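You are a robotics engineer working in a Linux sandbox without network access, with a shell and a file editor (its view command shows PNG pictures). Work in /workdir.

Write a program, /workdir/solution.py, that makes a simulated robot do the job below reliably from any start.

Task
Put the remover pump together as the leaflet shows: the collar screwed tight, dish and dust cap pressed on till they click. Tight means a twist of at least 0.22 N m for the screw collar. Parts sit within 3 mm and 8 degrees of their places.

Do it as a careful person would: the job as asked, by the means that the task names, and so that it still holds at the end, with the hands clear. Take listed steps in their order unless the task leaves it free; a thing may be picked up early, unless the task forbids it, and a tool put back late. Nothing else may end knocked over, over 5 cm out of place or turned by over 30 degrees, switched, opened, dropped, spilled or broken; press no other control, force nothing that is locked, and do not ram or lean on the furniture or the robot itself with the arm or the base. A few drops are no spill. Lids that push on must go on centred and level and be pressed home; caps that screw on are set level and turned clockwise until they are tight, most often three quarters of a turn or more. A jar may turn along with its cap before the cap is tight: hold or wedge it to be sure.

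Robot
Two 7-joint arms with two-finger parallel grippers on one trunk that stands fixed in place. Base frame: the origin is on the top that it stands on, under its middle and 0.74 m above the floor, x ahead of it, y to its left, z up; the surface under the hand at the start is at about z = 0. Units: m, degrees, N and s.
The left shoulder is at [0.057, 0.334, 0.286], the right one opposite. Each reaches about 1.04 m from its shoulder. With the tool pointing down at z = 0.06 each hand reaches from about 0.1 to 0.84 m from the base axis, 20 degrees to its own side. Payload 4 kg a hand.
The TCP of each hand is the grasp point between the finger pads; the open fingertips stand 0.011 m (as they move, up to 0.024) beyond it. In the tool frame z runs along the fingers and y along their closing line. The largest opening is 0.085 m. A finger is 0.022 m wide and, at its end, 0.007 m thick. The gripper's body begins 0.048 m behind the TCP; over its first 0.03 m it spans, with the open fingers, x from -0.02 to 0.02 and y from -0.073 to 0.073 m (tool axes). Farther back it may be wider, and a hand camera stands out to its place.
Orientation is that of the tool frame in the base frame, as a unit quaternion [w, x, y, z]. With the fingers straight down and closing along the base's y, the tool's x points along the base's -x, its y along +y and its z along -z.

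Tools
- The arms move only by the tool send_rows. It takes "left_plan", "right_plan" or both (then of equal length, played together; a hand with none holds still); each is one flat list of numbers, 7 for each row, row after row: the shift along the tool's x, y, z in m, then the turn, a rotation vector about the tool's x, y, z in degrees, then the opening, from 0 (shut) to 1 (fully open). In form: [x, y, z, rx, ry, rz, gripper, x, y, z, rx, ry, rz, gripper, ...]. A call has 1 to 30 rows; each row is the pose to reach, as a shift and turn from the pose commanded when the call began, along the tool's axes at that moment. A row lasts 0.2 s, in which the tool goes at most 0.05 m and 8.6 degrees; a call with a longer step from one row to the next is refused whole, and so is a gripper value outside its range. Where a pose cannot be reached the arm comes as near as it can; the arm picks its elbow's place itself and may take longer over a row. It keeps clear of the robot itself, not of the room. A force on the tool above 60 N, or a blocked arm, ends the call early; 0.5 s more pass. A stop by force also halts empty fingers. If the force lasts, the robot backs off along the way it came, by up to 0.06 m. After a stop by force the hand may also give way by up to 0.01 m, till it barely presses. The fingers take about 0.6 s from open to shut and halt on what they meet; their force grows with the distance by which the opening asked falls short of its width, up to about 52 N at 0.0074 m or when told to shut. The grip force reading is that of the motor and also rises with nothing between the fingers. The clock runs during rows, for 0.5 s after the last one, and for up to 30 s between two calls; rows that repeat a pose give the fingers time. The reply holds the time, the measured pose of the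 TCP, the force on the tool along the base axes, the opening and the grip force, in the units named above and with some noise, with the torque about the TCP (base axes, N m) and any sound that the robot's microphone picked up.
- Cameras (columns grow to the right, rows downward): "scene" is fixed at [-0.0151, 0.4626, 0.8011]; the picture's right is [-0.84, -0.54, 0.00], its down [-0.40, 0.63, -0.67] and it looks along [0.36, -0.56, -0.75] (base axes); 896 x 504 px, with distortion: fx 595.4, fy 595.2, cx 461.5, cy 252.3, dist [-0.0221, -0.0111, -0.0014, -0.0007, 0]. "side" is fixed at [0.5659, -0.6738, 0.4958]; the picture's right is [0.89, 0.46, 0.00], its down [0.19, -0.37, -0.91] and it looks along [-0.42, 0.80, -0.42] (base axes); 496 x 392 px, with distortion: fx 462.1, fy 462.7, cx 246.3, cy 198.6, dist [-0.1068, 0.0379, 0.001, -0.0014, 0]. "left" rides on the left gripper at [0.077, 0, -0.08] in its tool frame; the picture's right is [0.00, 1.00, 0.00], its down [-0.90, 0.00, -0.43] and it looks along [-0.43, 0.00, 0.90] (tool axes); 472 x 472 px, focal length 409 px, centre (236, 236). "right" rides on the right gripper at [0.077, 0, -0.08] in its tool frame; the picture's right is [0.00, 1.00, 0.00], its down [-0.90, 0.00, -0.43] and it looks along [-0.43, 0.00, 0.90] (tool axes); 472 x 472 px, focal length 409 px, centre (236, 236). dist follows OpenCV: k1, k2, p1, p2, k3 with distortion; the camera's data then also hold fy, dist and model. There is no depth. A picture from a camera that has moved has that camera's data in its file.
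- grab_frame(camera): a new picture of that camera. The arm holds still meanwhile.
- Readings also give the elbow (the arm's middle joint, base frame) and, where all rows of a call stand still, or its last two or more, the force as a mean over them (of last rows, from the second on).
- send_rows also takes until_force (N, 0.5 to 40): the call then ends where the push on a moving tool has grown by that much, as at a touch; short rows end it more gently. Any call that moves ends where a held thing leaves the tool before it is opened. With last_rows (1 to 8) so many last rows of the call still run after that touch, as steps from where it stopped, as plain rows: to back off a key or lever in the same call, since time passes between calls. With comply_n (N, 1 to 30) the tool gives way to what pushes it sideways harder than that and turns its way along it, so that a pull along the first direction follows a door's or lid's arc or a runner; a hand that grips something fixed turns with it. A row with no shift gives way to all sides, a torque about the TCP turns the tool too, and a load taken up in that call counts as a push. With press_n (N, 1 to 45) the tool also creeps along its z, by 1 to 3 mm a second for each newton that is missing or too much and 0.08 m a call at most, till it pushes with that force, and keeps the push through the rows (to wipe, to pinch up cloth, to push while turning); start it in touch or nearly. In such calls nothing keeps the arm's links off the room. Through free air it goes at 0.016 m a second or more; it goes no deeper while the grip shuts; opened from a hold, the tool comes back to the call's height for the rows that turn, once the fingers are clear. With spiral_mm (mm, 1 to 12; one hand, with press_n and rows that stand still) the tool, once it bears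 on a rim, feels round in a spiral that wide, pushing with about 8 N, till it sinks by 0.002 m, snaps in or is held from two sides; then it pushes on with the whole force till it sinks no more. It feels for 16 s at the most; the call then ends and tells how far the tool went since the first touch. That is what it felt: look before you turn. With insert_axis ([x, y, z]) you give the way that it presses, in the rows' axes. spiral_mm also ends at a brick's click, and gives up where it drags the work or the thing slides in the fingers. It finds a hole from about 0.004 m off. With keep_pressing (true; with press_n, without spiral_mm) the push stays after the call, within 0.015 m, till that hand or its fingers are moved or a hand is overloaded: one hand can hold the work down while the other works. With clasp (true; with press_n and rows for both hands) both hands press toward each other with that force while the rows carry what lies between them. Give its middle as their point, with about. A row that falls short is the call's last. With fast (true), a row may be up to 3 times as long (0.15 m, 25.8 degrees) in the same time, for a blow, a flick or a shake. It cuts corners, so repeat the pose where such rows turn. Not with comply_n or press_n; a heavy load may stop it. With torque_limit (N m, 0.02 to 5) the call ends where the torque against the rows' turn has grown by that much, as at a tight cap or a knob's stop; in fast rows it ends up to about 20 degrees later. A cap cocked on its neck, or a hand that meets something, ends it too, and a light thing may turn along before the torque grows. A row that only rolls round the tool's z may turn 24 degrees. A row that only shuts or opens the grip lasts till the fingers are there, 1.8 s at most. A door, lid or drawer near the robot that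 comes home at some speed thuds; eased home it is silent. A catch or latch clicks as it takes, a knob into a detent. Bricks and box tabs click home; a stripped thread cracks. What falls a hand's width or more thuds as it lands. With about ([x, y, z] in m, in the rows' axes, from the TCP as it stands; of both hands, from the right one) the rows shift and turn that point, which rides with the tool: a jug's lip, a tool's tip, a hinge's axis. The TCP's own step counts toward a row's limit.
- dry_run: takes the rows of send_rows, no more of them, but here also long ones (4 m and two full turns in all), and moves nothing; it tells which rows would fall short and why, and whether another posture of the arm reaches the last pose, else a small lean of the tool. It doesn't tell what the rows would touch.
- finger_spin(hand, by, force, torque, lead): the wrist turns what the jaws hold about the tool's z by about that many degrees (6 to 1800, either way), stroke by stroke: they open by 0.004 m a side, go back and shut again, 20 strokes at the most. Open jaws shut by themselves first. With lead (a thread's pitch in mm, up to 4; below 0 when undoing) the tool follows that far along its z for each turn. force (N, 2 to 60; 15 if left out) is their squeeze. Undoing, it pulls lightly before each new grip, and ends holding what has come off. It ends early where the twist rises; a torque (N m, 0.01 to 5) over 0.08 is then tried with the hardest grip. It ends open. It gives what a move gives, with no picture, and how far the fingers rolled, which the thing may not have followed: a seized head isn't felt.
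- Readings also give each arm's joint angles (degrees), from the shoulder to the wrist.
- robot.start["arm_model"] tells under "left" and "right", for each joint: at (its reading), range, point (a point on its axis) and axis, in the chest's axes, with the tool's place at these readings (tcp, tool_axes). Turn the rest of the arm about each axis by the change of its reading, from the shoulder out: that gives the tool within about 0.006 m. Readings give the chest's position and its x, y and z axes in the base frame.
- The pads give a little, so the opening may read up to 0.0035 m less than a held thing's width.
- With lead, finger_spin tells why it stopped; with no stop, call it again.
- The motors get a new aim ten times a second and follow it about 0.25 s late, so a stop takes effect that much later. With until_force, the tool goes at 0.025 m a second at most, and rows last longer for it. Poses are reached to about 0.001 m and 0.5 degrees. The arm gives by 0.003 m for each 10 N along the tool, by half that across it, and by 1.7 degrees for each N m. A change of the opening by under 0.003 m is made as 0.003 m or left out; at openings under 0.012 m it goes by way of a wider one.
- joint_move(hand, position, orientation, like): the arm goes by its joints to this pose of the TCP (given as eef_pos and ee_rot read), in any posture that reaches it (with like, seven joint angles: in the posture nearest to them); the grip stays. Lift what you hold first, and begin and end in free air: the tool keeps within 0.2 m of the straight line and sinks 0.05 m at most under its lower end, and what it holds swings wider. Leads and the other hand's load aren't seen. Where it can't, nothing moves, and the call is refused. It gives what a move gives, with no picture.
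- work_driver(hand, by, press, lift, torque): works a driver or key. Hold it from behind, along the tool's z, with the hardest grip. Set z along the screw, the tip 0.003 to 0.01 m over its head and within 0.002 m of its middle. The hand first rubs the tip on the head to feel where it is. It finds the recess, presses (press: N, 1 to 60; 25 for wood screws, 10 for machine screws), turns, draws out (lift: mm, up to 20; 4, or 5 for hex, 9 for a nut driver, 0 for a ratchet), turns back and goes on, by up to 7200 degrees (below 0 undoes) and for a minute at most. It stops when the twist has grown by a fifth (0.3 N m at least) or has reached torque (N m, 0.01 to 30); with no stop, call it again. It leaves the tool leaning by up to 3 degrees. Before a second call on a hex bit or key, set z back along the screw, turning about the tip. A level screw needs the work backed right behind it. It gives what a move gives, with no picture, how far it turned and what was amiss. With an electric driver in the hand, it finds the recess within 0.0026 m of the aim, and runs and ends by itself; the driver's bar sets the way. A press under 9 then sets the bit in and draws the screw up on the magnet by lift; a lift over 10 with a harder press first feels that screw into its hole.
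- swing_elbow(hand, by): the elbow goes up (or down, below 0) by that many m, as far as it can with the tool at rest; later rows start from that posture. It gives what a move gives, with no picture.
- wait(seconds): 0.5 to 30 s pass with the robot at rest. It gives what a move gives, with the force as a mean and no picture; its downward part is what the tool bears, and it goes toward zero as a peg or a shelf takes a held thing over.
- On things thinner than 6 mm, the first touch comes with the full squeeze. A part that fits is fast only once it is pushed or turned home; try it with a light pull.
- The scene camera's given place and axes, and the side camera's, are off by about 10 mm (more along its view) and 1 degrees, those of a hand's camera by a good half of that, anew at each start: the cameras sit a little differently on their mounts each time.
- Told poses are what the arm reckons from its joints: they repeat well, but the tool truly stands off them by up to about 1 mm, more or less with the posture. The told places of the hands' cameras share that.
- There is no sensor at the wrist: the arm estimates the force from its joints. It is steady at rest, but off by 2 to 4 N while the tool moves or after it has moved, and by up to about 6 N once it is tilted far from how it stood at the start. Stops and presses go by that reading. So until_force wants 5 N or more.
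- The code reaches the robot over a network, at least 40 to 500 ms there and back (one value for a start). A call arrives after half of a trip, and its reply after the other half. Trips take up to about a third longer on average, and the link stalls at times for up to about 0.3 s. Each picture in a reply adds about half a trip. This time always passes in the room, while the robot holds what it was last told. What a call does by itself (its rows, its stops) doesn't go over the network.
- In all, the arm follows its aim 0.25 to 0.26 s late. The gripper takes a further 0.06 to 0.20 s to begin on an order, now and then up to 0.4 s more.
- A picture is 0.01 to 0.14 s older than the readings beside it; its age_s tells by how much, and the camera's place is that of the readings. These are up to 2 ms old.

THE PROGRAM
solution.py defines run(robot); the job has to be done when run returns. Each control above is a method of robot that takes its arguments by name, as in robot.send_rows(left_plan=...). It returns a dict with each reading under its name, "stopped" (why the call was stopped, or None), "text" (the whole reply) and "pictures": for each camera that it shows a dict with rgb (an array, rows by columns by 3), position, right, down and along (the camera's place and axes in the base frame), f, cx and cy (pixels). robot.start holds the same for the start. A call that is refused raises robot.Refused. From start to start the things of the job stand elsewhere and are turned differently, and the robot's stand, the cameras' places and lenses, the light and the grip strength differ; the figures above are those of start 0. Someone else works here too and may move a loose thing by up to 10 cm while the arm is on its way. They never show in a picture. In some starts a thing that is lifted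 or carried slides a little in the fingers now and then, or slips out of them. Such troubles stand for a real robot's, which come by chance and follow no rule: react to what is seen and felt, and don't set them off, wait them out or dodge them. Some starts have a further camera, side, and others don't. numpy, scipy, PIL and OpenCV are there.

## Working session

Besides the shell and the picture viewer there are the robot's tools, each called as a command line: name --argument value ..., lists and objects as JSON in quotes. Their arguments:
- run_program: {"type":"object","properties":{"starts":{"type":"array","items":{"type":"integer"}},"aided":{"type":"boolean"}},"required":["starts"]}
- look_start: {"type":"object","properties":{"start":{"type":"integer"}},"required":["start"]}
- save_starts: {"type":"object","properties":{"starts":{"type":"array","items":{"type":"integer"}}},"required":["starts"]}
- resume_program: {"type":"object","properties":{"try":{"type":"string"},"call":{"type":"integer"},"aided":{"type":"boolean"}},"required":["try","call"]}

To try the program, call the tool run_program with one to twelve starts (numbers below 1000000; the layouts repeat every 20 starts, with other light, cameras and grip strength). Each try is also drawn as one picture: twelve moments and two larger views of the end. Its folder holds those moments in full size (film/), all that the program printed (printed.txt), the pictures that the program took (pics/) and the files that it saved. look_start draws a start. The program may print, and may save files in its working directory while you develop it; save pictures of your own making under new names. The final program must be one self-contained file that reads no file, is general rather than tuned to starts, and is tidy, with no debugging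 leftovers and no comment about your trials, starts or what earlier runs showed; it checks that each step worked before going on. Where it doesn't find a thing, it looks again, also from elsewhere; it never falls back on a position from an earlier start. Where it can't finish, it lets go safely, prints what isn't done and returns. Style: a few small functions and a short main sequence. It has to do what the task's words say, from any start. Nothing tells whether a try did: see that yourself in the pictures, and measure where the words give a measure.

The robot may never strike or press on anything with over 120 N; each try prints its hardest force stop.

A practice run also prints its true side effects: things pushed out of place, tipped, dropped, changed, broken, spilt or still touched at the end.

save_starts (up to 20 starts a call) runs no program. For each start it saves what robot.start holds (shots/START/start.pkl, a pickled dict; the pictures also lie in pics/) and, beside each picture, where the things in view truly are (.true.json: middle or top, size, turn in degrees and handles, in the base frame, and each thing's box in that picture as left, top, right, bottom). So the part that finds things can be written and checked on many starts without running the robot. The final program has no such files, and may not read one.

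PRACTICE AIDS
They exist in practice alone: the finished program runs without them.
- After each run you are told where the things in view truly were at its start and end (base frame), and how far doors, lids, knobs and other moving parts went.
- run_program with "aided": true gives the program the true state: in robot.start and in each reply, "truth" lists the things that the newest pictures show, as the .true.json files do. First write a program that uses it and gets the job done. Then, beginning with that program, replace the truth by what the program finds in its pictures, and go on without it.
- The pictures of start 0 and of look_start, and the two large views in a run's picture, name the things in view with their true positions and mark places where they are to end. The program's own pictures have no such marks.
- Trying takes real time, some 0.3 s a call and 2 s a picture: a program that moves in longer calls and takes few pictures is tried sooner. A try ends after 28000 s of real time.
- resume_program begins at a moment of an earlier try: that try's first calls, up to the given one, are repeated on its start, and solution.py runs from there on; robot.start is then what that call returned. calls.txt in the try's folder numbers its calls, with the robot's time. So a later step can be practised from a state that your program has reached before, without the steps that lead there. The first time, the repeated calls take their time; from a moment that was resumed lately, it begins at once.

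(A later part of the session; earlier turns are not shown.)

```bash
cd /workdir && cat src/e_hand.py src/f_scene.py
```

```text
# ---------------------------------------------------------------- the hands

FULL_WIDTH = 0.085
REST_JOINTS = [-50, 8, 0, 90, 0, 80, 70]
GIVE = 0.3 * MM       # how far the arm yields along the tool for each newton
SPLAY = 0.06 * MM     # and how far that moves the tool away from its shoulder


class Hand:
    """One arm. Its aim is the pose last commanded; held is the pose of its load in the tool frame."""

    def __init__(self, robot, name):
        self.robot, self.name, self.readings, self.side = robot, name, dict(robot.start), 1 if name == "left" else -1
        self.shoulder, self.rest = np.array([.057, self.side * .334, .286]), downward([.3, self.side * .62, .34], self.side * 160)
        self.aim, self.opening, self.mount = self.pose, FULL_WIDTH, np.eye(4)
        self.load = self.held = self.grip = None
        self.snapped = self.calibrated = self.missed = False

    def reading(self, key):
        return np.array(self.readings[f"{self.name}_{key}"])

    @property
    def pose(self):
        return frame(self.reading("eef_pos"), Rotation.from_quat(np.roll(self.reading("ee_rot"), -1)).as_matrix())

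    @property
    def width(self):
        return float(self.reading("grip_width"))

    def look(self):
        return View(self.robot.grab_frame(camera=self.name)["pictures"][self.name], self.mount, self.pose, self.width)

    def wrist(self, pose):
        """From the shoulder to the wrist."""
        return carry(pose, -.31 * Z) - self.shoulder

    def posture(self, pose):
        """A pose's tilt, its yaw within the wrist's range, and how far that is wound from the middle of the range."""
        tilt, wrist = swing(-Z, pose[:3, 2]), self.wrist(pose)
        centre = np.degrees(np.arctan2(wrist[1], wrist[0])) + self.side * 145
        wound = (turn_of(inverse(tilt) @ pose @ turn(Y * 180))[2] - centre + 180) % 360 - 180
        return turn_of(tilt), centre + wound, wound

    def strain(self, pose):
        """A cost that rises as a pose nears the arm's limits, or is a long turn away."""
        span, (_, yaw, wound) = np.linalg.norm(self.wrist(pose)), self.posture(pose)
        excess = np.array([(.36 - span) / .04, (span - .62) / .025, (abs(wound) - 100) / 14])
        return (np.maximum(excess, 0) ** 2).sum() + abs(yaw - self.posture(self.aim)[1]) / 300

    def path(self, goals, stride, sweep):
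        """Poses on straight lines through the goals, turning the way that the wrist allows."""
        marks, poses = [np.hstack([pose[:3, 3], *self.posture(pose)[:2]]) for pose in (self.aim, *goals)], []
        for start, end in zip(marks, marks[1:]):
            way = end - start
            count = max(np.linalg.norm(way[:3]) / stride, (np.linalg.norm(way[3:6]) + abs(way[6])) / sweep)
            poses += [downward(s[:3], s[6], s[3:6]) for s in np.linspace(start, end, int(np.ceil(count)) + 1)[1:]]
        return poses or [goals[-1]]

    def plan(self, poses):
        """The rows that lead through the poses."""
        rows, last = [], np.zeros(3)
        for step in inverse(self.aim) @ np.array(poses):
            vector = turn_of(step)
            last = vector - 360 * unit(vector) if np.linalg.norm(vector - last) > 200 else vector
            rows += [*step[:3, 3], *last, self.opening / FULL_WIDTH]
        return {self.name + "_plan": [float(number) for number in rows]}

    def reaches(self, *goals):
        return "would fall short" not in self.robot.dry_run(**self.plan(self.path(goals, .2, 40)))["text"]

    def send(self, poses, **options):
        """One call of rows. Tells whether it ran to its end, and keeps the aim in step with the measured pose."""
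        self.readings = self.robot.send_rows(**self.plan(poses), **options)
        self.snapped |= "snap" in self.readings["text"] or "click" in self.readings["text"]
        miss, far = inverse(poses[-1]) @ self.pose, np.linalg.norm((poses[-1] - self.aim)[:3, 3])
        arrived = not self.readings["stopped"] and np.linalg.norm(miss[:3, 3]) < .004 + far / 100 and np.linalg.norm(turn_of(miss)) < 3
        self.aim = poses[-1] @ frame(min(.3 + 2 * far, 1) * miss[:3, 3]) @ turn(.3 * turn_of(miss)) if arrived else self.pose
        return arrived

    def move(self, *goals, stride=.04, **options):
        poses = self.path(goals, stride, 8.2)
        arrived = all(self.send(poses[k:k + 20], **options) for k in range(0, len(poses), 20))
        if self.load and self.reading("grip_force") < 1:
            self.load.pose = None
            self.load = None
            raise Slip("it slipped out of the fingers")
        return arrived

    def go(self, *goals):
        if not self.move(*goals):
            raise Mishap("the arm was stopped on its way")

    def feel(self, goal):
        """Go slowly till something is touched, and tell whether it was."""
        return not self.move(goal, stride=2.5 * MM, until_force=5)

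    def set_jaws(self, opening):
        self.opening = min(max(opening, 0), FULL_WIDTH)
        self.send([self.aim] * 4)

    def roll(self, by, step, **options):
        """Turn about the tool's z, clockwise seen from above."""
        return self.send([self.aim @ turn(Z * a) for a in np.linspace(0, by, int(abs(by) / step) + 2)[1:]], **options)

    def press(self, force):
        """Build up a push along the tool, drawing in against the arm's splay."""
        inward = -unit(self.wrist(self.aim) * (1, 1, 0)) * SPLAY * max(force - self.reading("force")[2], 0)
        self.send([frame(inward * min(k / 4, 1)) @ self.aim for k in range(1, 10)], press_n=force)

    def ease(self):
        """Take a push off again."""
        way = unit(self.wrist(self.aim) * (1, 1, 0)) * SPLAY + Z * GIVE
        for _ in range(4):
            if self.readings["stopped"] or self.reading("force")[2] < 5:
                break
            self.send([frame(way * self.reading("force")[2] * share) @ self.aim for share in (.5, 1, 1)])
        self.aim = self.pose

    def is_wound_up(self):
        first, second = self.reading("joint angles")[:2]
        return abs(first) > 110 or second < -20

    def unfold(self):
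        """Rise and go by the joints to the resting place, in the posture that all else starts from."""
        for height in (.37, .45, .53):
            self.move(frame(Z * max(height - self.aim[2, 3], 0)) @ self.aim)
            with contextlib.suppress(self.robot.Refused):
                self.readings = self.robot.joint_move(
                    hand=self.name, position=self.rest[:3, 3].tolist(), like=REST_JOINTS,
                    orientation=np.roll(Rotation.from_matrix(self.rest[:3, :3]).as_quat(), 1).tolist())
                self.aim = self.pose
                break
        self.move(self.rest)


# ---------------------------------------------------------------- the scene

# A way to hold a part, in mm and degrees: the pitch of the tool (0 from the top, 90 from the side, 180 from the foot),
# the height of the pads on the part, its width there, how far the fingertips reach past, and the offset from its axis.
Grip = namedtuple("Grip", "pitch height width depth offset", defaults=(5, 0))
Option = namedtuple("Option", "cost hand tool opening grip held", defaults=(None, None))

HEADINGS = [turn(Z * yaw) for yaw in np.arange(-30, 31, 1.5)]
UNDERSIDE_PROOF = {COLLAR: .25, DISH: .42, CAP: .08}
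MARGINS = np.array([7, 9, 12, 14] * 2 + [20] * 3) * MM


class Thing:
    """Something that rests at one of some tilts. Its pose is None while unknown; sure is the agreement that proves it."""

    def __init__(self, name, shape, colour=plain, tilts=(0,), sure=.3, solid=None):
        self.name, self.shape, self.colour, self.tilts, self.sure, self.solid = name, shape, colour, tilts, sure, solid
        self.pose, self.not_at, self.bare = None, [], shape

    def points(self):
        return carry(self.pose, self.shape.skin if self.solid is None else self.solid)

    def freedom(self, pose):
        """How far a fit may move it: what stands flat stays flat."""
        if self.solid is not None:
            return play(6, 0, 0, 2)
        return play(4, .3, 0) if is_flat(pose) else play(4, 2, 6, 6)


class Part(Thing):
    """Heights are those of its foot over the bottle's foot: where it lands, where it is home, and where it is now."""

    def __init__(self, name, shape, colour, tilts, grips, lands, seat, squeeze=4, slack=12, push=0, finish=None, sure=.3):
        super().__init__(name, shape, colour, tilts, sure)
        self.grips, self.push, self.finish = grips, push, finish
        self.lands, self.seat, self.squeeze, self.slack = np.array([lands, seat, squeeze, slack]) * MM
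        self.height, self.fast, self.checked, self.handled = None, False, False, False
        self.tries, self.pushes, self.drags, self.failed_grasps = 0, 0, 0, []

    def is_home(self):
        return self.checked and (self.finish is None or self.fast and self.height < self.seat + 2 * MM)


class Scene:
    """What is known of the table, and how the hands move over it."""

    def __init__(self, robot, parts):
        self.hands, self.parts, self.surveys = (Hand(robot, "left"), Hand(robot, "right")), parts, 0
        self.hand = None
        self.board = Thing("work board", BOARD, solid=BOARD_SOLID)
        self.leaflet = Thing("leaflet", LEAFLET, solid=LEAFLET_SOLID, sure=.25)
        self.bottle = Thing("bottle", BOTTLE, green)

    def floor(self, points):
        """The height of the table, the board or the bar under each point."""
        local, height = (points[..., :2] - self.board.pose[:2, 3]) @ self.board.pose[:2, :2] / MM, 0
        for centre, half, level in BOARD_LEVELS:
            height = np.where((np.abs(local - centre) < half).all(-1), level * MM, height)
        return height

    def dip(self, tool, *widths):
        """How far the fingers would reach into the floor, at any of the openings."""
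        points = carry(tool, np.vstack([gripper_points(width, 3) for width in widths]))
        return max((self.floor(points) - points[:, 2]).max(), 0)

    def things(self):
        """All that stands by itself, the easiest to tell apart first."""
        loose = [part for part in self.parts if part.height is None and all(hand.load is not part for hand in self.hands)]
        return [self.board, self.bottle, self.leaflet, *sorted(loose, key=lambda part: (part.colour in (plain, glinting), -len(part.shape.skin)))]

    def known(self, *but):
        return [thing for thing in self.things() if thing.pose is not None and thing not in but]

    def others(self, but):
        return [(thing.shape, thing.pose) for thing in self.known(but)]

    def obstacles(self, *but):
        return np.vstack([thing.points() for thing in self.known(*but)])

    def stack(self, but=None):
        """The shape of the bottle with the parts that are on it."""
        return Round(*BOTTLE.sections, *(section + (0, part.height / MM) for part in self.parts
                                         if part.height is not None and part is not but for section in part.shape.sections))

    # -- seeing

    def refined(self, thing, pose, views, reaches):
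        """A thing's pose fitted to the pictures. One that seems to lean a little is also tried standing flat."""
        guesses, centre = [pose], middle(thing.shape, pose)
        if pose[2, 2] > .8 and not is_flat(pose):
            guesses.append(upright(pose, [*centre[:2], self.floor(centre)]))
        poses = [fit([(thing.shape, guess, thing.freedom(guess))], views, reaches)[0] for guess in guesses]
        return max(poses, key=lambda found: agreement(thing.shape, found, views, self.others(thing)) + .03 * is_flat(found))

    def measure(self, thing, views, reaches=CLOSE_UP):
        """Refine the pose of a thing that is in view, or forget it if the pictures don't bear it out."""
        if len(matches(thing.shape, thing.pose, views, self.others(thing))) > 45:
            thing.pose = self.refined(thing, thing.pose, views, reaches)
            if agreement(thing.shape, thing.pose, views, self.others(thing)) < thing.sure / (1 if thing in self.things() else 2):
                thing.not_at.append(thing.pose[:3, 3])
                thing.pose = None
        return thing.pose is not None

    def merit(self, thing, pose, views):
        """How likely a loose thing lies like this: by its edges, its colour, the room there and the way to the board."""
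        coloured = colour_share(thing.bare, pose, views, thing.colour, [(thing.shape, pose)])
        taken = (cKDTree(self.obstacles()).query(carry(pose, thing.shape.skin))[0] < 2.5 * MM).mean()
        outside = np.maximum(np.abs(carry(inverse(self.board.pose), pose[:3, 3])[:2]) - (.2, .32), 0)
        doubts = sum(np.linalg.norm(place - pose[:3, 3]) < .015 for place in thing.not_at)
        odds = min(coloured / .8, 1) ** 2 * np.clip(1.2 - 2 * taken, 0, 1) * np.exp(-outside.sum() / .2)
        return distinctness(thing.shape, pose, views, self.others(thing)) * odds * .75 ** doubts * (1.06 if is_flat(pose) else 1)

    def guesses(self, thing, chart):
        """The likeliest poses of a thing: on the table in each way that it rests and, once handled, on the bottle."""
        if thing.solid is not None:
            poses = chart.candidates(thing.shape, HEADINGS)
            yield from itertools.islice((pose for pose in poses if thing is self.board or (pose - self.board.pose)[0, 3] > .11), 5)
            return
        relief, floors = chart.relief(self.floor, self.obstacles()), (0, .01, .018) if thing.shape is SEAL else (0, .01)
        for tilt in thing.tilts:
            yield from itertools.islice(chart.candidates(thing.shape, resting(thing.shape, tilt, floors), relief), 3)
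        for tilt in (3, 16) if thing in self.parts and thing.handled and self.bottle.pose is not None else ():
            poses = chart.candidates(thing.shape, resting(thing.shape, tilt, self.bottle.pose[2, 3] + thing.lands + np.array([0, .004])))
            yield from itertools.islice((pose for pose in poses if np.hypot(*(pose - self.bottle.pose)[:2, 3]) < .025), 1)

    def search(self, thing, views):
        """Find a thing anywhere that is not taken up by the others."""
        colour = thing.colour if thing.bare is thing.shape else plain
        chart = Chart([view for view in views if view.pose[2, 2] < -.98], colour, 1.3 if thing.solid is None else 3)
        poses = [self.refined(thing, pose, views, FAR_OFF) for pose in self.guesses(thing, chart)]
        merits = [self.merit(thing, pose, views) if thing.solid is None else agreement(thing.shape, pose, views) for pose in poses]
        thing.pose = poses[np.argmax(merits)] if max(merits, default=0) > thing.sure / 2 else None
        if thing.shape in UNDERSIDE_PROOF and thing.pose is not None and abs(thing.pose[2, 2]) > .8:
            thing.pose = end_up(thing.shape, thing.pose, chart.views, UNDERSIDE_PROOF[thing.shape])

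    def calibrate(self, hand, views):
        """Correct a camera's mount, so that its views of the board and the bottle agree with each other."""
        board = next(Chart(views[:3], plain, 3).candidates(BOARD, HEADINGS), None)
        bottle = next(Chart(views[:3], green, 3).candidates(BOTTLE, [frame(Z * .01)]), None)
        if board is None or bottle is None:
            raise Mishap("the bottle is not to be seen on the board")
        things, fits = [(BOARD, board, play(10, 0, 0, 3)), (BOTTLE, bottle, play(10, 0, 0))], []
        for depth in (-14, -7, 0, 7):
            hand.mount[:] = frame(Z * depth * MM)
            poses = fit(things, views, (30, 14, 6, 4, 3, 2, 2, 1.5), hand.mount)
            fits.append((agreement(BOARD, poses[0], views) + agreement(BOTTLE, poses[1], views), hand.mount.copy(), *poses))
        total, hand.mount[:], self.board.pose, self.bottle.pose = max(fits, key=lambda found: found[0])
        hand.calibrated = total > .8
        if not hand.calibrated:
            raise Mishap("the pictures of the board and the bottle do not agree")

    def overhead(self, hand, spots):
        """Pictures straight down, from spots given for the left hand."""
        self.use(hand)
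        views = []
        for x, y in spots:
            self.travel(hand, downward([x, hand.side * y, .265], hand.side * 90, X * hand.side * -25.5))
            if hand.load is None and hand.opening < FULL_WIDTH:
                hand.set_jaws(FULL_WIDTH)
            views.append(hand.look())
        return views

    def survey(self):
        """Look the table over with both hands, each time from other spots, and bring all poses up to date."""
        shift, seen = np.array([(0, 0), (-.04, -.05), (.06, -.03), (0, .05)][self.surveys % 4]), {}
        fresh = [hand for hand in self.hands if not hand.calibrated]
        self.surveys += 1
        for hand in self.hands:
            seen[hand] = self.overhead(hand, np.array([(.31, .37), (.34, .24), (.30, .11)]) + shift)
            if hand in fresh:
                for x, yaw in ((.27, 0), (.34, 180)):
                    hand.go(downward([x, hand.side * .05, .2], hand.side * yaw))
                    seen[hand].append(hand.look())
                self.calibrate(hand, seen[hand])
        self.update(sum(seen.values(), []))
        for hand in fresh:
            fit([(thing.shape, thing.pose, thing.freedom(thing.pose)) for thing in self.known()], seen[hand], mount=hand.mount)

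    def update(self, views):
        for thing in self.known():
            self.measure(thing, views, FAR_OFF)
        for thing in self.things():
            if thing.pose is None:
                self.search(thing, views)
            if self.board.pose is None:
                raise Mishap("the work board is not to be seen")

    # -- moving

    def route(self, hand, goal):
        """The way to a goal, with the fingers and their load passing over everything."""
        hang = np.linalg.norm(carry(hand.held, hand.load.shape.skin), axis=1).max() if hand.load else 0
        height = max(.16, self.bottle.shape.height + .03 + max(hang, .025))
        return [frame(Z * max(height - pose[2, 3], 0)) @ pose for pose in (hand.aim, goal)] + [goal]

    def travel(self, hand, goal):
        hand.go(*self.route(hand, goal))

    def park(self, hand):
        if not hand.move(*self.route(hand, hand.rest)) or np.abs(hand.reading("joint angles") - REST_JOINTS).max() > 55:
            hand.unfold()

    def use(self, hand):
        """Give the table to one hand, or to none."""
        if self.hand not in (None, hand):
            self.park(self.hand)
        self.hand = hand

    def limber_up(self):
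        if self.hand.is_wound_up():
            self.park(self.hand)

    def best(self, options, obstacles, back):
        """The option with the most room and the least strain that its arm can reach, coming in along the tool."""
        def cost(option):
            hand, tool = option.hand, option.tool
            x, y, z = carry(inverse(tool), obstacles).T
            near = obstacles[(np.abs(x - .02) < .1) & (np.abs(y) < .09) & (z < .04)]
            crowding = (np.maximum(3 - 3 * gaps(tool, option.opening, near) / MARGINS, 0) ** 3).sum()
            return option.cost + crowding + hand.strain(tool) + hand.strain(tool @ frame(-Z * back)) / 2
        costs = np.array([cost(option) for option in options])
        for _ in options[:40]:
            option = options[costs.argmin()]
            if not any(hand.load for hand in self.hands):
                self.use(option.hand)
            if option.hand.reaches(*self.route(option.hand, option.tool @ frame(-Z * back)), option.tool):
                return option
            likeness = np.exp(-np.array([((other.tool - option.tool) ** 2).sum() for other in options]) / .15)
            costs += np.array([other.hand is option.hand for other in options]) * (.5 + (10 + costs.min()) * likeness)
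        raise Mishap("no hand can reach there")
```

```bash
cd /workdir && cat src/g_steps.py src/z_main.py
```

```text
# ---------------------------------------------------------------- taking a part

def grasps(part, hand, grips):
    """The ways in which a hand could take a part where it is now."""
    axis = part.pose[:3, 2]
    pose = frame(part.pose[:3, 3]) @ turn(Z * np.degrees(np.arctan2(axis[1], axis[0]))) @ turn(Y * angle(axis, Z))
    ends = [pose, reversed_pose(part.shape, pose)] if part.shape in (SEAL, SPRING) else [pose]
    for grip, lean, sign in itertools.product(grips, range(-36, 37, 12), (1, -1)):
        pads = frame(np.array([0, grip.offset, grip.height]) * MM) @ turn(Y * (180 + sign * grip.pitch + lean))
        held = inverse(pads @ frame(Z * (grip.depth * MM - fingertip(grip.width * MM))))
        opening = grip.width * MM + part.slack
        if (sign > 0 or grip.pitch == 90) and gaps(inverse(held), opening, part.shape.skin).min() > .6 * MM:
            for end, roll in itertools.product(ends, range(0, 360, 15)):
                cost = (lean / 15) ** 2 + 6 * part.grips.index(grip)
                yield Option(cost, hand, end @ turn(Z * roll) @ inverse(held), opening, grip, held)


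def take(scene, part, option, back):
    """Come in along the tool, correcting the grasp by two looks, and close the fingers on the part."""
    hand, hover, views = option.hand, option.tool @ frame(-Z * back), []
    hand.opening, width, grasp = option.opening, option.grip.width * MM, inverse(part.pose) @ option.tool
    scene.travel(hand, hover)
    try:
        for distance in (.045, 0):
            views, before = views + [hand.look()], part.pose
            if not scene.measure(part, views[-1:]):
                raise Mishap("it is not where it was")
            shift = np.linalg.norm(middle(part.shape, part.pose) - middle(part.shape, before))
            if part in scene.things() and (shift > 8 * MM or angle(part.pose[:3, 2], before[:3, 2]) > 12):
                raise Mishap("it lies otherwise than it seemed")
            if len(views) > 1 and shift < 5 * MM:
                part.pose = fit([(part.shape, part.pose, part.freedom(part.pose))], views)[0]
            goal = part.pose @ grasp
            goal = frame(Z * scene.dip(goal, option.opening, width)) @ goal @ frame(-Z * distance)
            if not hand.move(goal, stride=5 * MM, until_force=9) and np.linalg.norm((hand.pose - goal)[:3, 3]) > 3 * MM:
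                raise Mishap("something is in the way")
        hand.set_jaws(width - part.squeeze)
        if abs(hand.width - width) > 2.5 * MM:
            hand.set_jaws(option.opening)
            part.pose = None
            raise Mishap("the fingers missed it")
    except Mishap:
        part.failed_grasps.append(option.tool)
        hand.move(hover)
        raise
    held = inverse(hand.pose) @ part.pose @ grasp @ option.held
    held[1, 3] = option.held[1, 3]
    hand.load, hand.grip, hand.missed, part.handled = part, option.grip, False, True
    hand.held = frame(held[:3, 3]) @ swing(held[:3, 2], held[:3, 2] * (1, 0, 1)) @ frame(axes=held[:3, :3])


def drag_clear(scene, part):
    """Draw the part into the open under the shut fingertips."""
    points, obstacles = part.points(), scene.obstacles(part)
    spot, tree = points.mean(0), cKDTree(obstacles)
    way = max(circle(.045, 0, .01), key=lambda way: sum(np.log(tree.query(points + way * k)[0]).sum() for k in (.3, .6, 1)))
    top = points[np.hypot(*(points - spot)[:, :2].T) < .012, 2].max(initial=spot[2])
    options = [Option(0, hand, downward([*spot[:2], top + fingertip(0)], yaw), 0) for hand in scene.hands for yaw in range(0, 360, 15)]
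    _, hand, tool, hand.opening, _, _ = scene.best(options, np.vstack([obstacles, obstacles - way]), .1)
    scene.travel(hand, frame(Z * .02) @ tool)
    hand.feel(frame(-Z * .01) @ tool)
    hand.send([frame(way * max(share, 0)) @ hand.aim for share in np.linspace(-.3, 1, 24)], press_n=7)
    hand.go(frame(Z * .1) @ hand.aim)
    part.pose = None


def pick(scene, part):
    """Take a part off the table with the hand that suits it best."""
    options = []
    for option in (option for hand in scene.hands for option in grasps(part, hand, part.grips) if option.tool[2, 2] < -.75):
        dip = scene.dip(option.tool, option.opening, option.grip.width * MM) / (option.grip.depth * MM)
        repeats = sum(np.linalg.norm((option.tool - tool)[:3, 2:] * (.04, 1)) < 9 * MM for tool in part.failed_grasps)
        drawbacks = 20 * dip ** 2 + 2 * repeats ** 3 + (angle(option.tool[:3, 2], -Z) / 25) ** 2 + (option.hand is not scene.hand) / 2
        if dip < .6:
            options.append(option._replace(cost=option.cost + drawbacks))
    obstacles = scene.obstacles(part)
    option = scene.best(options, obstacles, .13) if options else None
    if option is None or gaps(option.tool, option.opening, obstacles).min() < -3 * MM * part.drags:
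        part.drags += 1
        drag_clear(scene, part)
        raise Mishap("it lay too hemmed in, and was drawn clear")
    take(scene, part, option, .13)


def put_down(scene):
    """Lay the held part on a free spot of the board."""
    hand, obstacles = scene.hand, scene.obstacles()
    spots = carry(scene.board.pose, block((-50, -200, 30), (50, 200, 30), 25))
    options = [Option(.3 / room, hand, downward(spot, yaw), hand.width + .02)
               for spot, room in zip(spots, cKDTree(obstacles).query(spots)[0] + MM) for yaw in range(0, 360, 45)]
    tool = scene.best(options, obstacles, .13).tool
    scene.travel(hand, frame(Z * .11) @ tool)
    hand.feel(tool)
    hand.load.pose = None
    hand.load = None
    hand.set_jaws(hand.width + .015)
    hand.go(frame(Z * .11) @ tool)


def hold_out(scene, giver, taker):
    """Hold the load out with its top towards the other hand; higher where level hands would bring the elbows down."""
    pitch, options = angle(giver.held[:3, 2], -Z), []
    heights = (.2, .28) if pitch < 135 else (.38, .44)
    for x, z, bearing, share in itertools.product((.3, .37), heights, range(60, 121, 15), (.45, .55)):
        towards = frame([x, 0, z]) @ turn(Z * taker.side * bearing) @ turn(Y * pitch * share)
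        strain = min(taker.strain(towards @ turn(Y * 180) @ frame(-Z * .06) @ turn(Z * yaw)) for yaw in (0, 180))
        for roll in (0, 180):
            tool = towards @ turn(Z * roll) @ frame(axes=giver.held[:3, :3].T)
            if tool[1, 2] * taker.side > 0 and tool[2, 2] < .3:
                options.append(Option(strain + 8 * z, giver, tool, giver.width))
    scene.travel(giver, scene.best(options, scene.obstacles(), 0).tool)


def hand_over(scene, part):
    """Pass the part to the other hand, which takes it from its top."""
    giver, taker = scene.hands[::scene.hand.side]
    try:
        hold_out(scene, giver, taker)
        part.pose = giver.pose @ giver.held
        obstacles = np.vstack([scene.obstacles(), carry(giver.pose, gripper_points(giver.width, 5))])
        take(scene, part, scene.best(list(grasps(part, taker, part.grips[:1])), obstacles, .09), .09)
    except Mishap:
        scene.park(taker)
        if giver.load:
            put_down(scene)
        raise
    giver.load = None
    giver.set_jaws(giver.width + .02)
    giver.move(giver.aim @ frame(-Z * .07))
    scene.use(taker)


def fetch(scene, part):
    """Get the part into a hand that holds it from its top."""
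    if scene.hand.load is not part:
        if part.pose is None:
            raise Mishap("it is not to be seen")
        pick(scene, part)
    if scene.hand.grip.pitch:
        hand_over(scene, part)


# ---------------------------------------------------------------- putting it on the bottle

def sight(scene, part, guesses, freedom, views):
    """Measure the bottle and a part on or over it in the same pictures. Gives the part's pose, or None if it is not there."""
    bottle, stack = scene.bottle, scene.stack(but=part)
    shape = SQUEEZED_SEAL if part.shape is SEAL and scene.hand.load else part.shape
    found = [fit([(stack, bottle.pose, play(3, .3, 0)), (shape, guess, freedom)], views, CLOSE_UP) for guess in guesses]
    proofs = [evidence((shape, pose), (stack, base), views) - .1 * (k > 0) for k, (base, pose) in enumerate(found)]
    bottle.pose, pose = found[np.argmax(proofs)]
    if part.colour in (dark, glinting):
        there = colour_share(shape, pose, views, part.colour, [(stack, bottle.pose)]) > (.4 if part.colour is dark else .15)
    else:
        there = max(proofs) > 0
    if agreement(stack, bottle.pose, views, [(shape, pose)]) < (bottle.sure / 2 if there and part.height else bottle.sure):
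        bottle.pose = None
        raise Mishap("the bottle is not where it was")
    return pose if there else None


def over_bottle(scene, height):
    """The tool pose that holds the load upright at a height on the bottle's axis."""
    hand = scene.hand
    return upright(hand.aim @ hand.held, carry(scene.bottle.pose, Z * height)) @ inverse(hand.held)


def line_up(scene, part):
    """Carry the held part to just above the bottle and centre it there by sight."""
    hand, entry, centre = scene.hand, scene.bottle.shape.height + 8 * MM, scene.bottle.pose[:3, 3]
    options = [Option(0, hand, frame(centre) @ turn(Z * yaw) @ frame(-centre) @ over_bottle(scene, entry), hand.width)
               for yaw in range(0, 360, 15)]
    scene.travel(hand, scene.best(options, scene.obstacles(scene.bottle), 0).tool)
    slides = [frame(Z * (.018 + down)) @ turn(Y * tilt) @ frame(-Z * .018) for down in (0, .005) for tilt in (0, -10, 10)]
    for look in range(4):
        guesses = [hand.pose @ slide @ hand.held for slide in slides[:1 if look else None]]
        pose = sight(scene, part, guesses, play(1.5, 1.5, 3), [hand.look()])
        if pose is None:
            put_down(scene)
            raise Mishap("it has shifted in the fingers")
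        hand.held = inverse(hand.pose) @ pose
        goal = over_bottle(scene, entry)
        miss = np.linalg.norm((goal - hand.pose)[:2, 3]) / MM + angle(pose[:3, 2], Z) / 2
        hand.go(goal)
        if miss < 1.5:
            break


def lower(scene, part):
    """Lower the held part till it lands. Where it meets an edge instead, feel for the way in close by."""
    hand, above, goal = scene.hand, scene.hand.aim, over_bottle(scene, part.lands - 6 * MM)
    for k, aside in enumerate([np.zeros(3), *circle(.9 * MM, 0, 1)[[0, 3, 6, 1, 4, 7, 2, 5]]]):
        if k:
            hand.go(frame([*(goal[:2, 3] + aside[:2]), hand.pose[2, 3] + 4 * MM], goal[:3, :3]))
        touched = hand.feel(frame(aside) @ goal)
        if not touched and part.shape is not SPRING:
            scene.parts[scene.parts.index(part) - 1].checked = False
            break
        if (hand.pose @ hand.held - scene.bottle.pose)[2, 3] < part.lands + 2.5 * MM:
            return
    hand.go(above)
    if hand.missed:
        put_down(scene)
    hand.missed = True
    raise Mishap("it did not land on its seat")


def set_on(scene, part):
    """Put the held part on, press it if it clicks on, and let go."""
    hand = scene.hand
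    hand.snapped = False
    with contextlib.suppress(Slip):
        lower(scene, part)
    if hand.load and part.push and not hand.snapped:
        hand.press(part.push)
        hand.ease()
        if not hand.snapped:
            hand.send([frame(Z * 2.5 * MM) @ hand.aim] * 2)
    hand.load, part.height = None, part.lands
    hand.set_jaws(hand.width + part.slack)
    part.fast = hand.snapped and part.push > 0


def tips_over_bottle(scene, height, opening, yaw=None):
    """The pose of the upright tool with its fingertips at a height on the bottle's axis."""
    yaw = scene.hand.posture(scene.hand.aim)[1] if yaw is None else yaw
    return downward(carry(scene.bottle.pose, Z * (height + fingertip(opening))), yaw)


def locate_on_bottle(scene, part, heights, views):
    """Note how high the part sits. One that is askew or gone counts as loose again."""
    scene.bottle.pose = fit([(scene.stack(), scene.bottle.pose, play(6, 0, 0))], views, (30, 12, 5, 3))[0]
    part.pose = sight(scene, part, [scene.bottle.pose @ frame(Z * height) for height in heights], play(1, 2, 3), views)
    part.height = None
    if part.pose is not None:
        place = carry(inverse(scene.bottle.pose), part.pose[:3, 3])
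        if np.hypot(*place[:2]) < 2.5 * MM and angle(part.pose[:3, 2], Z) < 6 and place[2] < part.lands + 2.5 * MM:
            part.height = place[2]
    scene.bottle.shape = scene.stack()
    if part.height is None:
        raise Mishap("it does not sit on the bottle")


def go_over_bottle(scene):
    options = [Option(2 * (hand is not scene.hand), hand, tips_over_bottle(scene, .15, FULL_WIDTH, yaw), FULL_WIDTH)
               for hand in scene.hands for yaw in range(0, 360, 30)]
    option = scene.best(options, scene.obstacles(), 0)
    scene.travel(option.hand, option.tool)


def inspect(scene, part):
    """Look at the part on the bottle from the side and from above."""
    hand, views = scene.hand, []
    above = tips_over_bottle(scene, max(scene.stack().height, part.lands + part.shape.height) + .02, hand.opening)
    hand.go(frame(Z * (above - hand.aim)[2, 3]) @ hand.aim)
    hand.opening = max(hand.opening, .05)
    for goal in (above, above @ frame(-X * .06)):
        hand.go(goal)
        views.append(hand.look())
    locate_on_bottle(scene, part, sorted({part.height, part.seat}), views)
    part.checked = True


def push_home(scene, part):
    """Press on the part's rim with both fingertips, harder till it clicks."""
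    hand, top = scene.hand, part.height + part.shape.height
    hand.opening, hand.snapped = 2 * part.shape.radius - 9 * MM, False
    hand.go(tips_over_bottle(scene, top + .02, hand.opening))
    hand.feel(tips_over_bottle(scene, top - 5 * MM, hand.opening))
    for force in (25, 45):
        if not hand.snapped:
            hand.press(force)
    if part.pushes and not hand.snapped:
        hand.send([frame(-Z * 3 * MM) @ hand.aim] * 3)
    hand.ease()
    hand.move(frame(Z * .01) @ hand.aim)
    part.pushes += 1
    part.fast |= hand.snapped or not part.push or part.pushes > 2


def screw_tight(scene, part):
    """Turn the collar down stroke by stroke, then tighten it while a hard push keeps the bottle from turning."""
    hand, pitch = scene.hand, 3 * MM
    hand.opening = .062
    for _ in range(10):
        _, yaw, wound = hand.posture(hand.aim)
        hand.go(tips_over_bottle(scene, part.height + .0218, .041))
        hand.roll(wound - 125, 20)
        locate_on_bottle(scene, part, [part.height], [hand.look()])
        hand.go(tips_over_bottle(scene, part.height + .0218, .041))
        hand.set_jaws(.03)
        left = (part.height - part.seat) / pitch * 360
        if left > 140:
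            hand.press(20)
            hand.roll(min(left - 70, 250), 15, press_n=20)
            part.height -= min(left - 70, 250) / 360 * pitch
        else:
            part.fast = tighten(hand)
        hand.ease()
        hand.set_jaws(.062)
        if part.fast:
            return


def tighten(hand):
    """Turn on in short steps till the twist has been high twice running."""
    hand.press(44)
    idle, high = hand.reading("moment")[2], 0
    for _ in range(8):
        hand.roll(30, 5, press_n=44, torque_limit=.45)
        tripped = "torque" in str(hand.readings["stopped"])
        high = high + 1 if tripped or hand.reading("moment")[2] - idle > .32 else 0
        if high == 2:
            return True
        if tripped:
            hand.press(44)
    return False


# ---------------------------------------------------------------- the job

def pump_parts():
    """The parts in the leaflet's order."""
    return [
        Part("seal", SEAL, dark, (0, 18), [Grip(0, 4, 21, 6.5)], lands=83, seat=78, squeeze=0, slack=25, finish=push_home),
        Part("barrel", BARREL, plain, (72, 80, 92), [Grip(0, 84, 20), Grip(90, 60, 20, 8), Grip(90, 26, 5, 4)], lands=7, seat=7),
        Part("spring", SPRING, glinting, (0, 90), [Grip(0, 23, 13.3), Grip(90, 4, 13.3)], lands=83.5, seat=56, sure=.12),
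        Part("plunger", PLUNGER, blue, (0, 97), [Grip(0, 25, 8), Grip(90, 4.6, 14.2, 4.5)], lands=84, seat=84),
        Part("collar", COLLAR, pink, (0, 18, 90, 107, 180), [Grip(0, 13, 47), Grip(90, 5, 47, 8), Grip(180, 7, 47)],
             lands=75.5, seat=66.5, squeeze=8, finish=screw_tight),
        Part("dish", DISH, plain, (0, 22, 180), [Grip(0, 10, 39), Grip(180, 4, 39)],
             lands=109.5, seat=107.5, squeeze=8, push=24, finish=push_home),
        Part("cap", CAP, plain, (0, 16, 90, 180), [Grip(0, 27, 48), Grip(90, 6, 48, 8), Grip(180, 10, 48)],
             lands=89, seat=87, squeeze=8, push=24, finish=push_home),
    ]


def recover(scene):
    """Find out afresh how things stand. A hand with a load only looks for the bottle."""
    scene.use(None)
    scene.use(next((hand for hand in scene.hands if hand.load), None))
    bottle = scene.bottle
    if scene.hand is None:
        scene.survey()
    elif bottle.pose is None:
        scene.search(bottle, scene.overhead(scene.hand, [(.3, .22), (.34, .13), (.3, .04)]))
        if bottle.pose is None:
            put_down(scene)
    if bottle.pose is None:
        raise Mishap("the bottle is not to be seen")


def advance(scene, part):
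    """Take the next step with a part, and look at what came of it."""
    if scene.hand.load not in (None, part):
        put_down(scene)
    scene.limber_up()
    if part.height is None:
        fetch(scene, part)
        scene.limber_up()
        line_up(scene, part)
        set_on(scene, part)
    else:
        go_over_bottle(scene)
        if part.checked:
            part.checked = False
            part.finish(scene, part)
    inspect(scene, part)


def assemble(scene, troubles):
    """Work on the first part that is not home, till all are or one has taken too many tries."""
    unsure = True
    while (part := next((part for part in scene.parts if not part.is_home()), None)) and part.tries < 15:
        part.tries += 1
        try:
            if unsure:
                recover(scene)
            unsure = False
            advance(scene, part)
        except troubles as trouble:
            print(f"Trouble with the {part.name}: {trouble}")
            unsure = True


def run(robot):
    scene, troubles = Scene(robot, pump_parts()), (Mishap, robot.Refused)
    for hand in scene.hands:
        hand.unfold()
    assemble(scene, troubles)
    with contextlib.suppress(*troubles):
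        if scene.hand.load:
            put_down(scene)
    with contextlib.suppress(*troubles):
        scene.use(None)
    left = [part.name for part in scene.parts if not part.is_home()]
    print("Not done: " + ", ".join(left) if left else "The pump is assembled.")
```

```bash
cd /workdir && cat dev/x16.py && cat dev/cy.py && cat dev/hook.py && cat dev/spy.py && cat dev/build.sh && cat dev/t && ls runs | tail -50
```

```text
VARIANTS = [(0, -.7, 3, 0), (0, -.7, 8, 0), (0, -.7, 3, 1), (12, -.7, 3, 0), (17, -.7, 3, 0), ('out', -3, 0, 0)]
CYCLES = 55
def _run(robot):
    r = robot; scene = Scene(robot, pump_parts()); part = scene.parts[0]; rng = np.random.default_rng(); out = open('cycles.txt', 'w')
    for h in scene.hands: h.unfold()
    recover(scene); part.grips = [Grip(0, 3, 10, 3.5, 13.2)]
    h = scene.hands[1]; scene.use(h); home = np.array(r.T('seal')['centre']); scene.hands = (h,)
    def log(*a): builtins.print(*a, file=out); out.flush()
    def tru():
        h.look(); t = r.T('seal')
        if t is None: return None
        return np.round((np.array(t['centre']) - h.pose[:3, 3]) * 1e3).astype(int).tolist() + [min(t['tilt'], 180 - t['tilt'])]
    def uncling(g, b):
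        ways = list(rng.permutation(['regrip', 'rock', 'shake'])) + ['wipe', 'wipe']
        for way in ways:
            if b is None or b[2] < -45: break
            yaw = h.posture(h.aim)[1]; g = downward(home + Z * (fingertip(.01) - .002), yaw) @ frame(Y * .0132)
            if way == 'regrip':
                h.move(frame(Z * .002) @ g); h.set_jaws(0); h.set_jaws(.018)
            if way == 'shake':
                h.move(frame(Z * .012) @ g); h.send([frame(Z * z) @ h.aim for z in (.1, 0, 0, .1, 0, 0)], fast=True)
            if way == 'rock':
                for s in (1, -1):
                    t = g @ frame(Z * fingertip(.01)) @ turn(Y * 20 * s) @ frame(-Z * fingertip(.01))
                    h.move(frame(Z * .012) @ t); h.feel(t); h.move(frame(Z * .012) @ t)
            if way == 'wipe':
                c = carry(scene.board.pose, np.array([40, 94.6, 70]) * MM); d = scene.board.pose[:3, 0]
                t = downward(c - d * .05 + Z * fingertip(.018), np.degrees(np.arctan2(d[1], d[0])) - 270) 
                h.move(frame(Z * .1) @ h.aim, frame(Z * .08 - d * .02) @ t, frame(-d * .02) @ t); h.feel(frame(d * .006) @ t); h.move(frame(Z * .08) @ h.aim)
            h.move(frame(Z * .08) @ g); b = tru(); log('#', way, b)
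    h.opening = .018
    for k in range(CYCLES):
        t = r.T('seal')
        for again in range(4):
            if t is not None and np.linalg.norm(np.array(t['centre']) - home) < .006 and min(t['tilt'], 180 - t['tilt']) < 3: break
            try:
                part.pose, part.not_at, part.failed_grasps = None, [], part.failed_grasps if again else []
                scene.search(part, scene.overhead(h, [(home[0] + dx, -home[1] + dy) for dx, dy in ((.06, .12), (.1, .05), (.05, 0))]))
                fetch(scene, part); g = upright(h.aim @ h.held, home - Z * .001) @ inverse(h.held)
                scene.travel(h, frame(Z * .02) @ g); h.feel(g); h.load = None; h.set_jaws(.018); h.move(frame(Z * .08) @ g); uncling(g, tru())
            except Mishap as e: log('#', e); h.load = None
            t = r.T('seal')
        else: break
        c = np.array(t['centre']); v = VARIANTS[rng.integers(len(VARIANTS))]; lean, tip, squeeze, slow = v
        if lean == 'out':
            w = .021; tool = lambda c: downward(c + Z * (fingertip(w) - .002 + tip * MM), yaw); yaw = np.degrees(np.arctan2(*scene.board.pose[1::-1, 0])) - 90; slack = .026
        else:
            L = np.radians(lean); slack = .008; yaw = rng.uniform(-180, -100)
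            lo, hi = (-4 * np.tan(L), 4 / np.tan(L)) if lean else (0, 22)
            inner = np.sqrt(13.6 ** 2 - ((hi - lo) / 2) ** 2); w = (18.4 - inner - .4) * MM
            tool = lambda c: downward(c - Z * .002, yaw) @ frame(np.array([-(lo + hi) / 2, (18.4 + inner) / 2, -tip]) * MM) @ turn(Y * lean) @ frame([.011, 0, -fingertip(w)])
        g = tool(c + rng.normal(0, .5 * MM, 3) * (1, 1, 0)); h.opening = w + slack
        if k == 0: scene.travel(h, frame(Z * .1) @ g)
        h.move(frame(Z * .08) @ g, frame(Z * .012) @ g); ok = h.move(g, stride=5 * MM, until_force=9); h.set_jaws(w - squeeze * MM)
        w0, f0, z0 = h.width, h.reading('grip_force'), np.round((c - h.pose[:3, 3]) * 1e3).astype(int).tolist(); fz = float(h.reading('force')[2])
        if slow: h.move(frame(Z * .012) @ g, stride=.002)
        h.move(frame(Z * .12) @ g, frame([.03, -.02, .12]) @ g, stride=.012 if slow else .04); w1, f1, a = h.width, h.reading('grip_force'), tru()
        g = tool(home)
        h.move(frame(Z * .12) @ g, frame(Z * .01) @ g); h.move(frame(Z * .002) @ g, stride=3 * MM); h.set_jaws(h.width + slack); h.move(frame(Z * .08) @ g); b = tru()
        log(repr(dict(k=k, v=v, ok=ok, w0=round(w0 * 1e3, 1), f0=float(f0), fz=fz, z0=z0, w1=round(w1 * 1e3, 1), f1=float(f1), a=a, b=b)))
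        uncling(g, b)
import glob,sys,collections,numpy as np
S=collections.defaultdict(list)
for f in sorted(glob.glob(f'runs/{sys.argv[1]}_*/cycles.txt')):
    n=0
    for l in open(f):
        if l[0]=='#': print('   ',l.strip()); continue
        d=eval(l); n+=1
        lost=d['a'] is None or d['a'][2]<d['z0'][2]-15; cling=d['b'] is not None and d['b'][2]>-45
        S[d['v']].append((lost,cling,d['w0'],d['f0'],0 if lost else d['a'][3]))
        if lost or cling or d['a'][3]>6: print(f[-14:-11],'LOST' if lost else 'CLING' if cling else 'tilt',*[str(v).replace(' ','') for v in d.values()])
    print(f,n)
for v,r in sorted(S.items(),key=str): r=np.array(r,float); print(v,len(r),'lost',r[:,0].sum(),'cling',r[:,1].sum(),np.round(np.median(r[:,2:],0),1),r[:,4].max())


# ---- development only
import os, traceback
_run, _fit, _agreement, _sight, _best = run, fit, agreement, sight, Scene.best
DEV = {}
def _names(sh):
    for n, s in dict(board=BOARD, leaflet=LEAFLET, seal=SEAL, barrel=BARREL, spring=SPRING, plunger=PLUNGER, collar=COLLAR, dish=DISH, cap=CAP).items():
        if s is sh or s is getattr(sh, 'shape', None): return n
    return 'bottle'
def _err(sh, p):
    n = _names(sh); r = DEV['r']
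    t = r.truth and n not in ('board', 'leaflet') and r.T(n)
    if not t: return ''
    c = middle(BOTTLE if n == 'bottle' else sh, p)
    return f" err={np.round((c - t['centre']) * 1e3, 1).tolist()} true_tilt={t['tilt']}"
def _draw(views, things, tag):
    ims = []
    for v in views[-2:]:
        im = cv2.resize(v.rgb[..., ::-1], None, fx=1.5, fy=1.5, interpolation=cv2.INTER_CUBIC)
        for k, (sh, pose) in enumerate(things):
            for p in v.outline(sh, pose, things[:k] + things[k + 1:])[1]:
                cv2.circle(im, tuple(int(x) for x in ((p + .5) * 1.5 - .5) * 16), 12, (0, 0, 255) if k == 0 else (0, 255, 255), -1, cv2.LINE_AA, 4)
        cv2.putText(im, f'{v.n} {tag}', (3, 18), 0, .6, (255, 0, 255), 2); ims.append(im)
    cv2.imwrite(f'o{views[-1].n:03d}_{tag}.jpg', np.hstack(ims))
def fit(things, views, *a, **k):
    out = _fit(things, views, *a, **k); who = sys._getframe(1).f_code.co_name
    if 'measure' in (sys._getframe(2).f_code.co_name, sys._getframe(3).f_code.co_name): who = 'measure'
    if who in ('measure', 'take'):
        _report(who, things, out, views)
    elif who == 'sight' or who == '<listcomp>' and sys._getframe(2).f_code.co_name == 'sight': DEV['pending'].append((things, out))
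    return out
def sight(scene, part, guesses, freedom, views):
    DEV['pending'] = []; pose = None
    try:
        pose = _sight(scene, part, guesses, freedom, views); return pose
    finally:
        ev = [evidence((part.shape, o[1]), (t[0][0], o[0]), views) for t, o in DEV['pending']]
        k = int(np.argmax([e - .1 * (i > 0) for i, e in enumerate(ev)])); t, o = DEV['pending'][k]
        _report('sight', t, o, views, 'k=%d ev=%s' % (k, np.round(ev, 2)))
def _report(who, things, out, views, extra=''):
    if True:
        placed = [(t[0], p) for t, p in zip(things, out)]
        for i, (sh, p) in enumerate(placed):
            DEV['r'].note(who, _names(sh), np.round(p[:3, 3] * 1e3, 1).tolist(), 'tilt %.1f' % angle(p[:3, 2], Z), 'moved', np.round((p - things[i][1])[:3, 3] * 1e3, 1).tolist(), 'agr %.2f' % _agreement(sh, p, views, placed[:i] + placed[i + 1:]), _err(sh, p), extra if i else '')
        if len(views) <= 2:
            _draw(views, placed, _names(placed[-1][0]))
            DEV['fits'].append(dict(who=who, views=[v.n for v in views], mount=views[-1].mount.copy(), things=[(_names(t[0]), getattr(t[0], 'sections', None), t[1], t[2], p) for t, p in zip(things, out)]))
_look = Hand.look
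def look(self):
    v = _look(self); v.rgb = DEV['r'].log[-1]['pictures'][self.name]['rgb']; v.n = DEV['r'].n; return v
Hand.look = look
_search = Scene.search
def search(self, thing, views):
    t = time.process_time(); _search(self, thing, views)
    DEV['r'].note('search', thing.name, '%.1fs' % (time.process_time() - t), *(('NOT FOUND',) if thing.pose is None else (np.round(thing.pose[:3, 3] * 1e3, 1).tolist(), 'tilt %.0f' % angle(thing.pose[:3, 2], Z), 'agr %.2f' % _agreement(thing.shape, thing.pose, views), _err(thing.shape, thing.pose))))
Scene.search = search
def best(self, options, obstacles, back):
    t = time.process_time(); o = _best(self, options, obstacles, back); h = o.hand
    DEV['r'].note('best', sys._getframe(1).f_code.co_name, len(options), h.name, 'cost %.1f strain %.1f' % (o.cost, h.strain(o.tool)), 'span %.2f' % np.linalg.norm(h.wrist(o.tool)), np.round(np.hstack(h.posture(o.tool))).tolist(), 'gaps', np.round(np.minimum(gaps(o.tool, o.opening, obstacles), .099) * 1e3).astype(int).tolist(), o.grip and o.grip.pitch, '%.1fs' % (time.process_time() - t))
    return o
Scene.best = best
_cal = Scene.calibrate
def calibrate(self, hand, views):
    try: _cal(self, hand, views)
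    finally: DEV['r'].note('calibrate', hand.name, '%.2f %.2f' % (_agreement(BOARD, self.board.pose, views), _agreement(BOTTLE, self.bottle.pose, views)), np.round(hand.mount[:3, 3] * 1e3, 1), np.round(turn_of(hand.mount), 2), _err(BOTTLE, self.bottle.pose))
Scene.calibrate = calibrate
_print = print
def print(*a):
    DEV['r'].note('PRINT', *a); _print(f"[{DEV['r'].n}]", *a)
_init = Scene.__init__
def init(self, *a):
    _init(self, *a); DEV['scene'] = self
Scene.__init__ = init
def run(robot):
    DEV['r'] = r = Spy(robot); DEV['fits'] = []
    try: _run(r)
    except Exception: _print(traceback.format_exc()[-900:])
    finally:
        r.save(); pickle.dump(dict(fits=DEV['fits'], mounts={h.name: h.mount for h in DEV['scene'].hands}), open('fits.pkl', 'wb'))


# ---- development only
import pickle, sys, time, builtins
np.set_printoptions(precision=2,suppress=True,linewidth=200)
class Spy:
    def __init__(s,robot):
        s.r=robot; s.start=robot.start; s.Refused=robot.Refused; s.log=[]; s.last=robot.start; s.f=open('trace.txt','w'); s.n=0
        s.truth=robot.start.get('truth'); s.tag=''
    def T(s,n):
        for t in s.truth:
            if n in t['name'] and 'leaflet' not in t['name']: return t
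    def note(s,*a):
        builtins.print('##',*a,file=s.f); s.f.flush()
    def __getattr__(s,name):
        def f(**kw):
            o=getattr(s.r,name)(**kw); s.n+=1
            if 'truth' in o: s.truth=o['truth']
            if name=='grab_frame':
                o['state']={k:v for k,v in s.last.items() if k!='pictures'}; o['name']=f'{s.n}{s.tag}'; s.log.append(o)
                s.f.write(f'{s.n} picture {kw["camera"]} {s.tag}\n')
            elif 'time' in o:
                s.last=o; h=kw.get('hand') or ('left' if 'left_plan' in kw else 'right')
                std=('time','left_','right_','chest','left joints','right joints')
                extra=[l for l in o['text'].split('\n') if not l.startswith(std)]
                opt={k:v for k,v in kw.items() if not k.endswith('_plan') and k not in('hand','position','orientation','like')}
                s.f.write(f"{s.n} {h[0]} t={o['time']} p={np.round(np.array(o[h+'_eef_pos'])*1e3,1).tolist()} F={o[h+'_force']} M={o[h+'_moment']} w={o[h+'_grip_width']*1e3:.1f}/{o[h+'_grip_force']} {opt or ''} {extra or ''} q={[int(x) for x in o[h+'_joint angles']]}\n".replace(', ',' '))
            else: s.f.write(f"{s.n} {name} {o['text']}\n")
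            s.f.flush(); return o
        return f
    def save(s):
        for o in s.log:
            for p in o['pictures'].values(): p['jpg']=cv2.imencode('.jpg',p.pop('rgb'),[1,96,cv2.IMWRITE_JPEG_SAMPLING_FACTOR,cv2.IMWRITE_JPEG_SAMPLING_FACTOR_444])[1]
        pickle.dump(s.log,open('log.pkl','wb'))
#!/bin/bash
cd /workdir
if [ "$1" = final ]; then cat src/[a-z]_*.py > solution.py; else cat src/[a-z]_*.py dev/spy.py dev/hook.py $1 > solution.py; fi
python3 -c "compile(open('solution.py').read(),'s','exec')" && wc -l solution.py
#!/bin/bash
/workdir/dev/tr.sh $1 $2 $3 300 | sed -e 's/ M=\[[^]]*\]//' -e 's/, / /g' -e "s/'press_n'/pn/" -e 's/stopped in row [0-9]* ([a-z]* hand)//' | cut -c1-${4:-170}
033_start218
033_start219
033_start233
033_start253
034_start0
034_start11
034_start3
034_start7
035_start11
035_start24
035_start26
035_start32
035_start7
036_start11
036_start220
036_start223
036_start224
036_start227
036_start26
037_start310
037_start311
037_start312
037_start313
037_start314
037_start315
037_start316
037_start317
037_start318
037_start319
038_start312
038_start316
038_start317
039_start318
040_start312
040_start315
040_start316
040_start317
041_start210
041_start215
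041_start312
041_start315
041_start316
041_start318
042_start210
042_start312
042_start316
042_start317
043_start312
043_start316
043_start317
```

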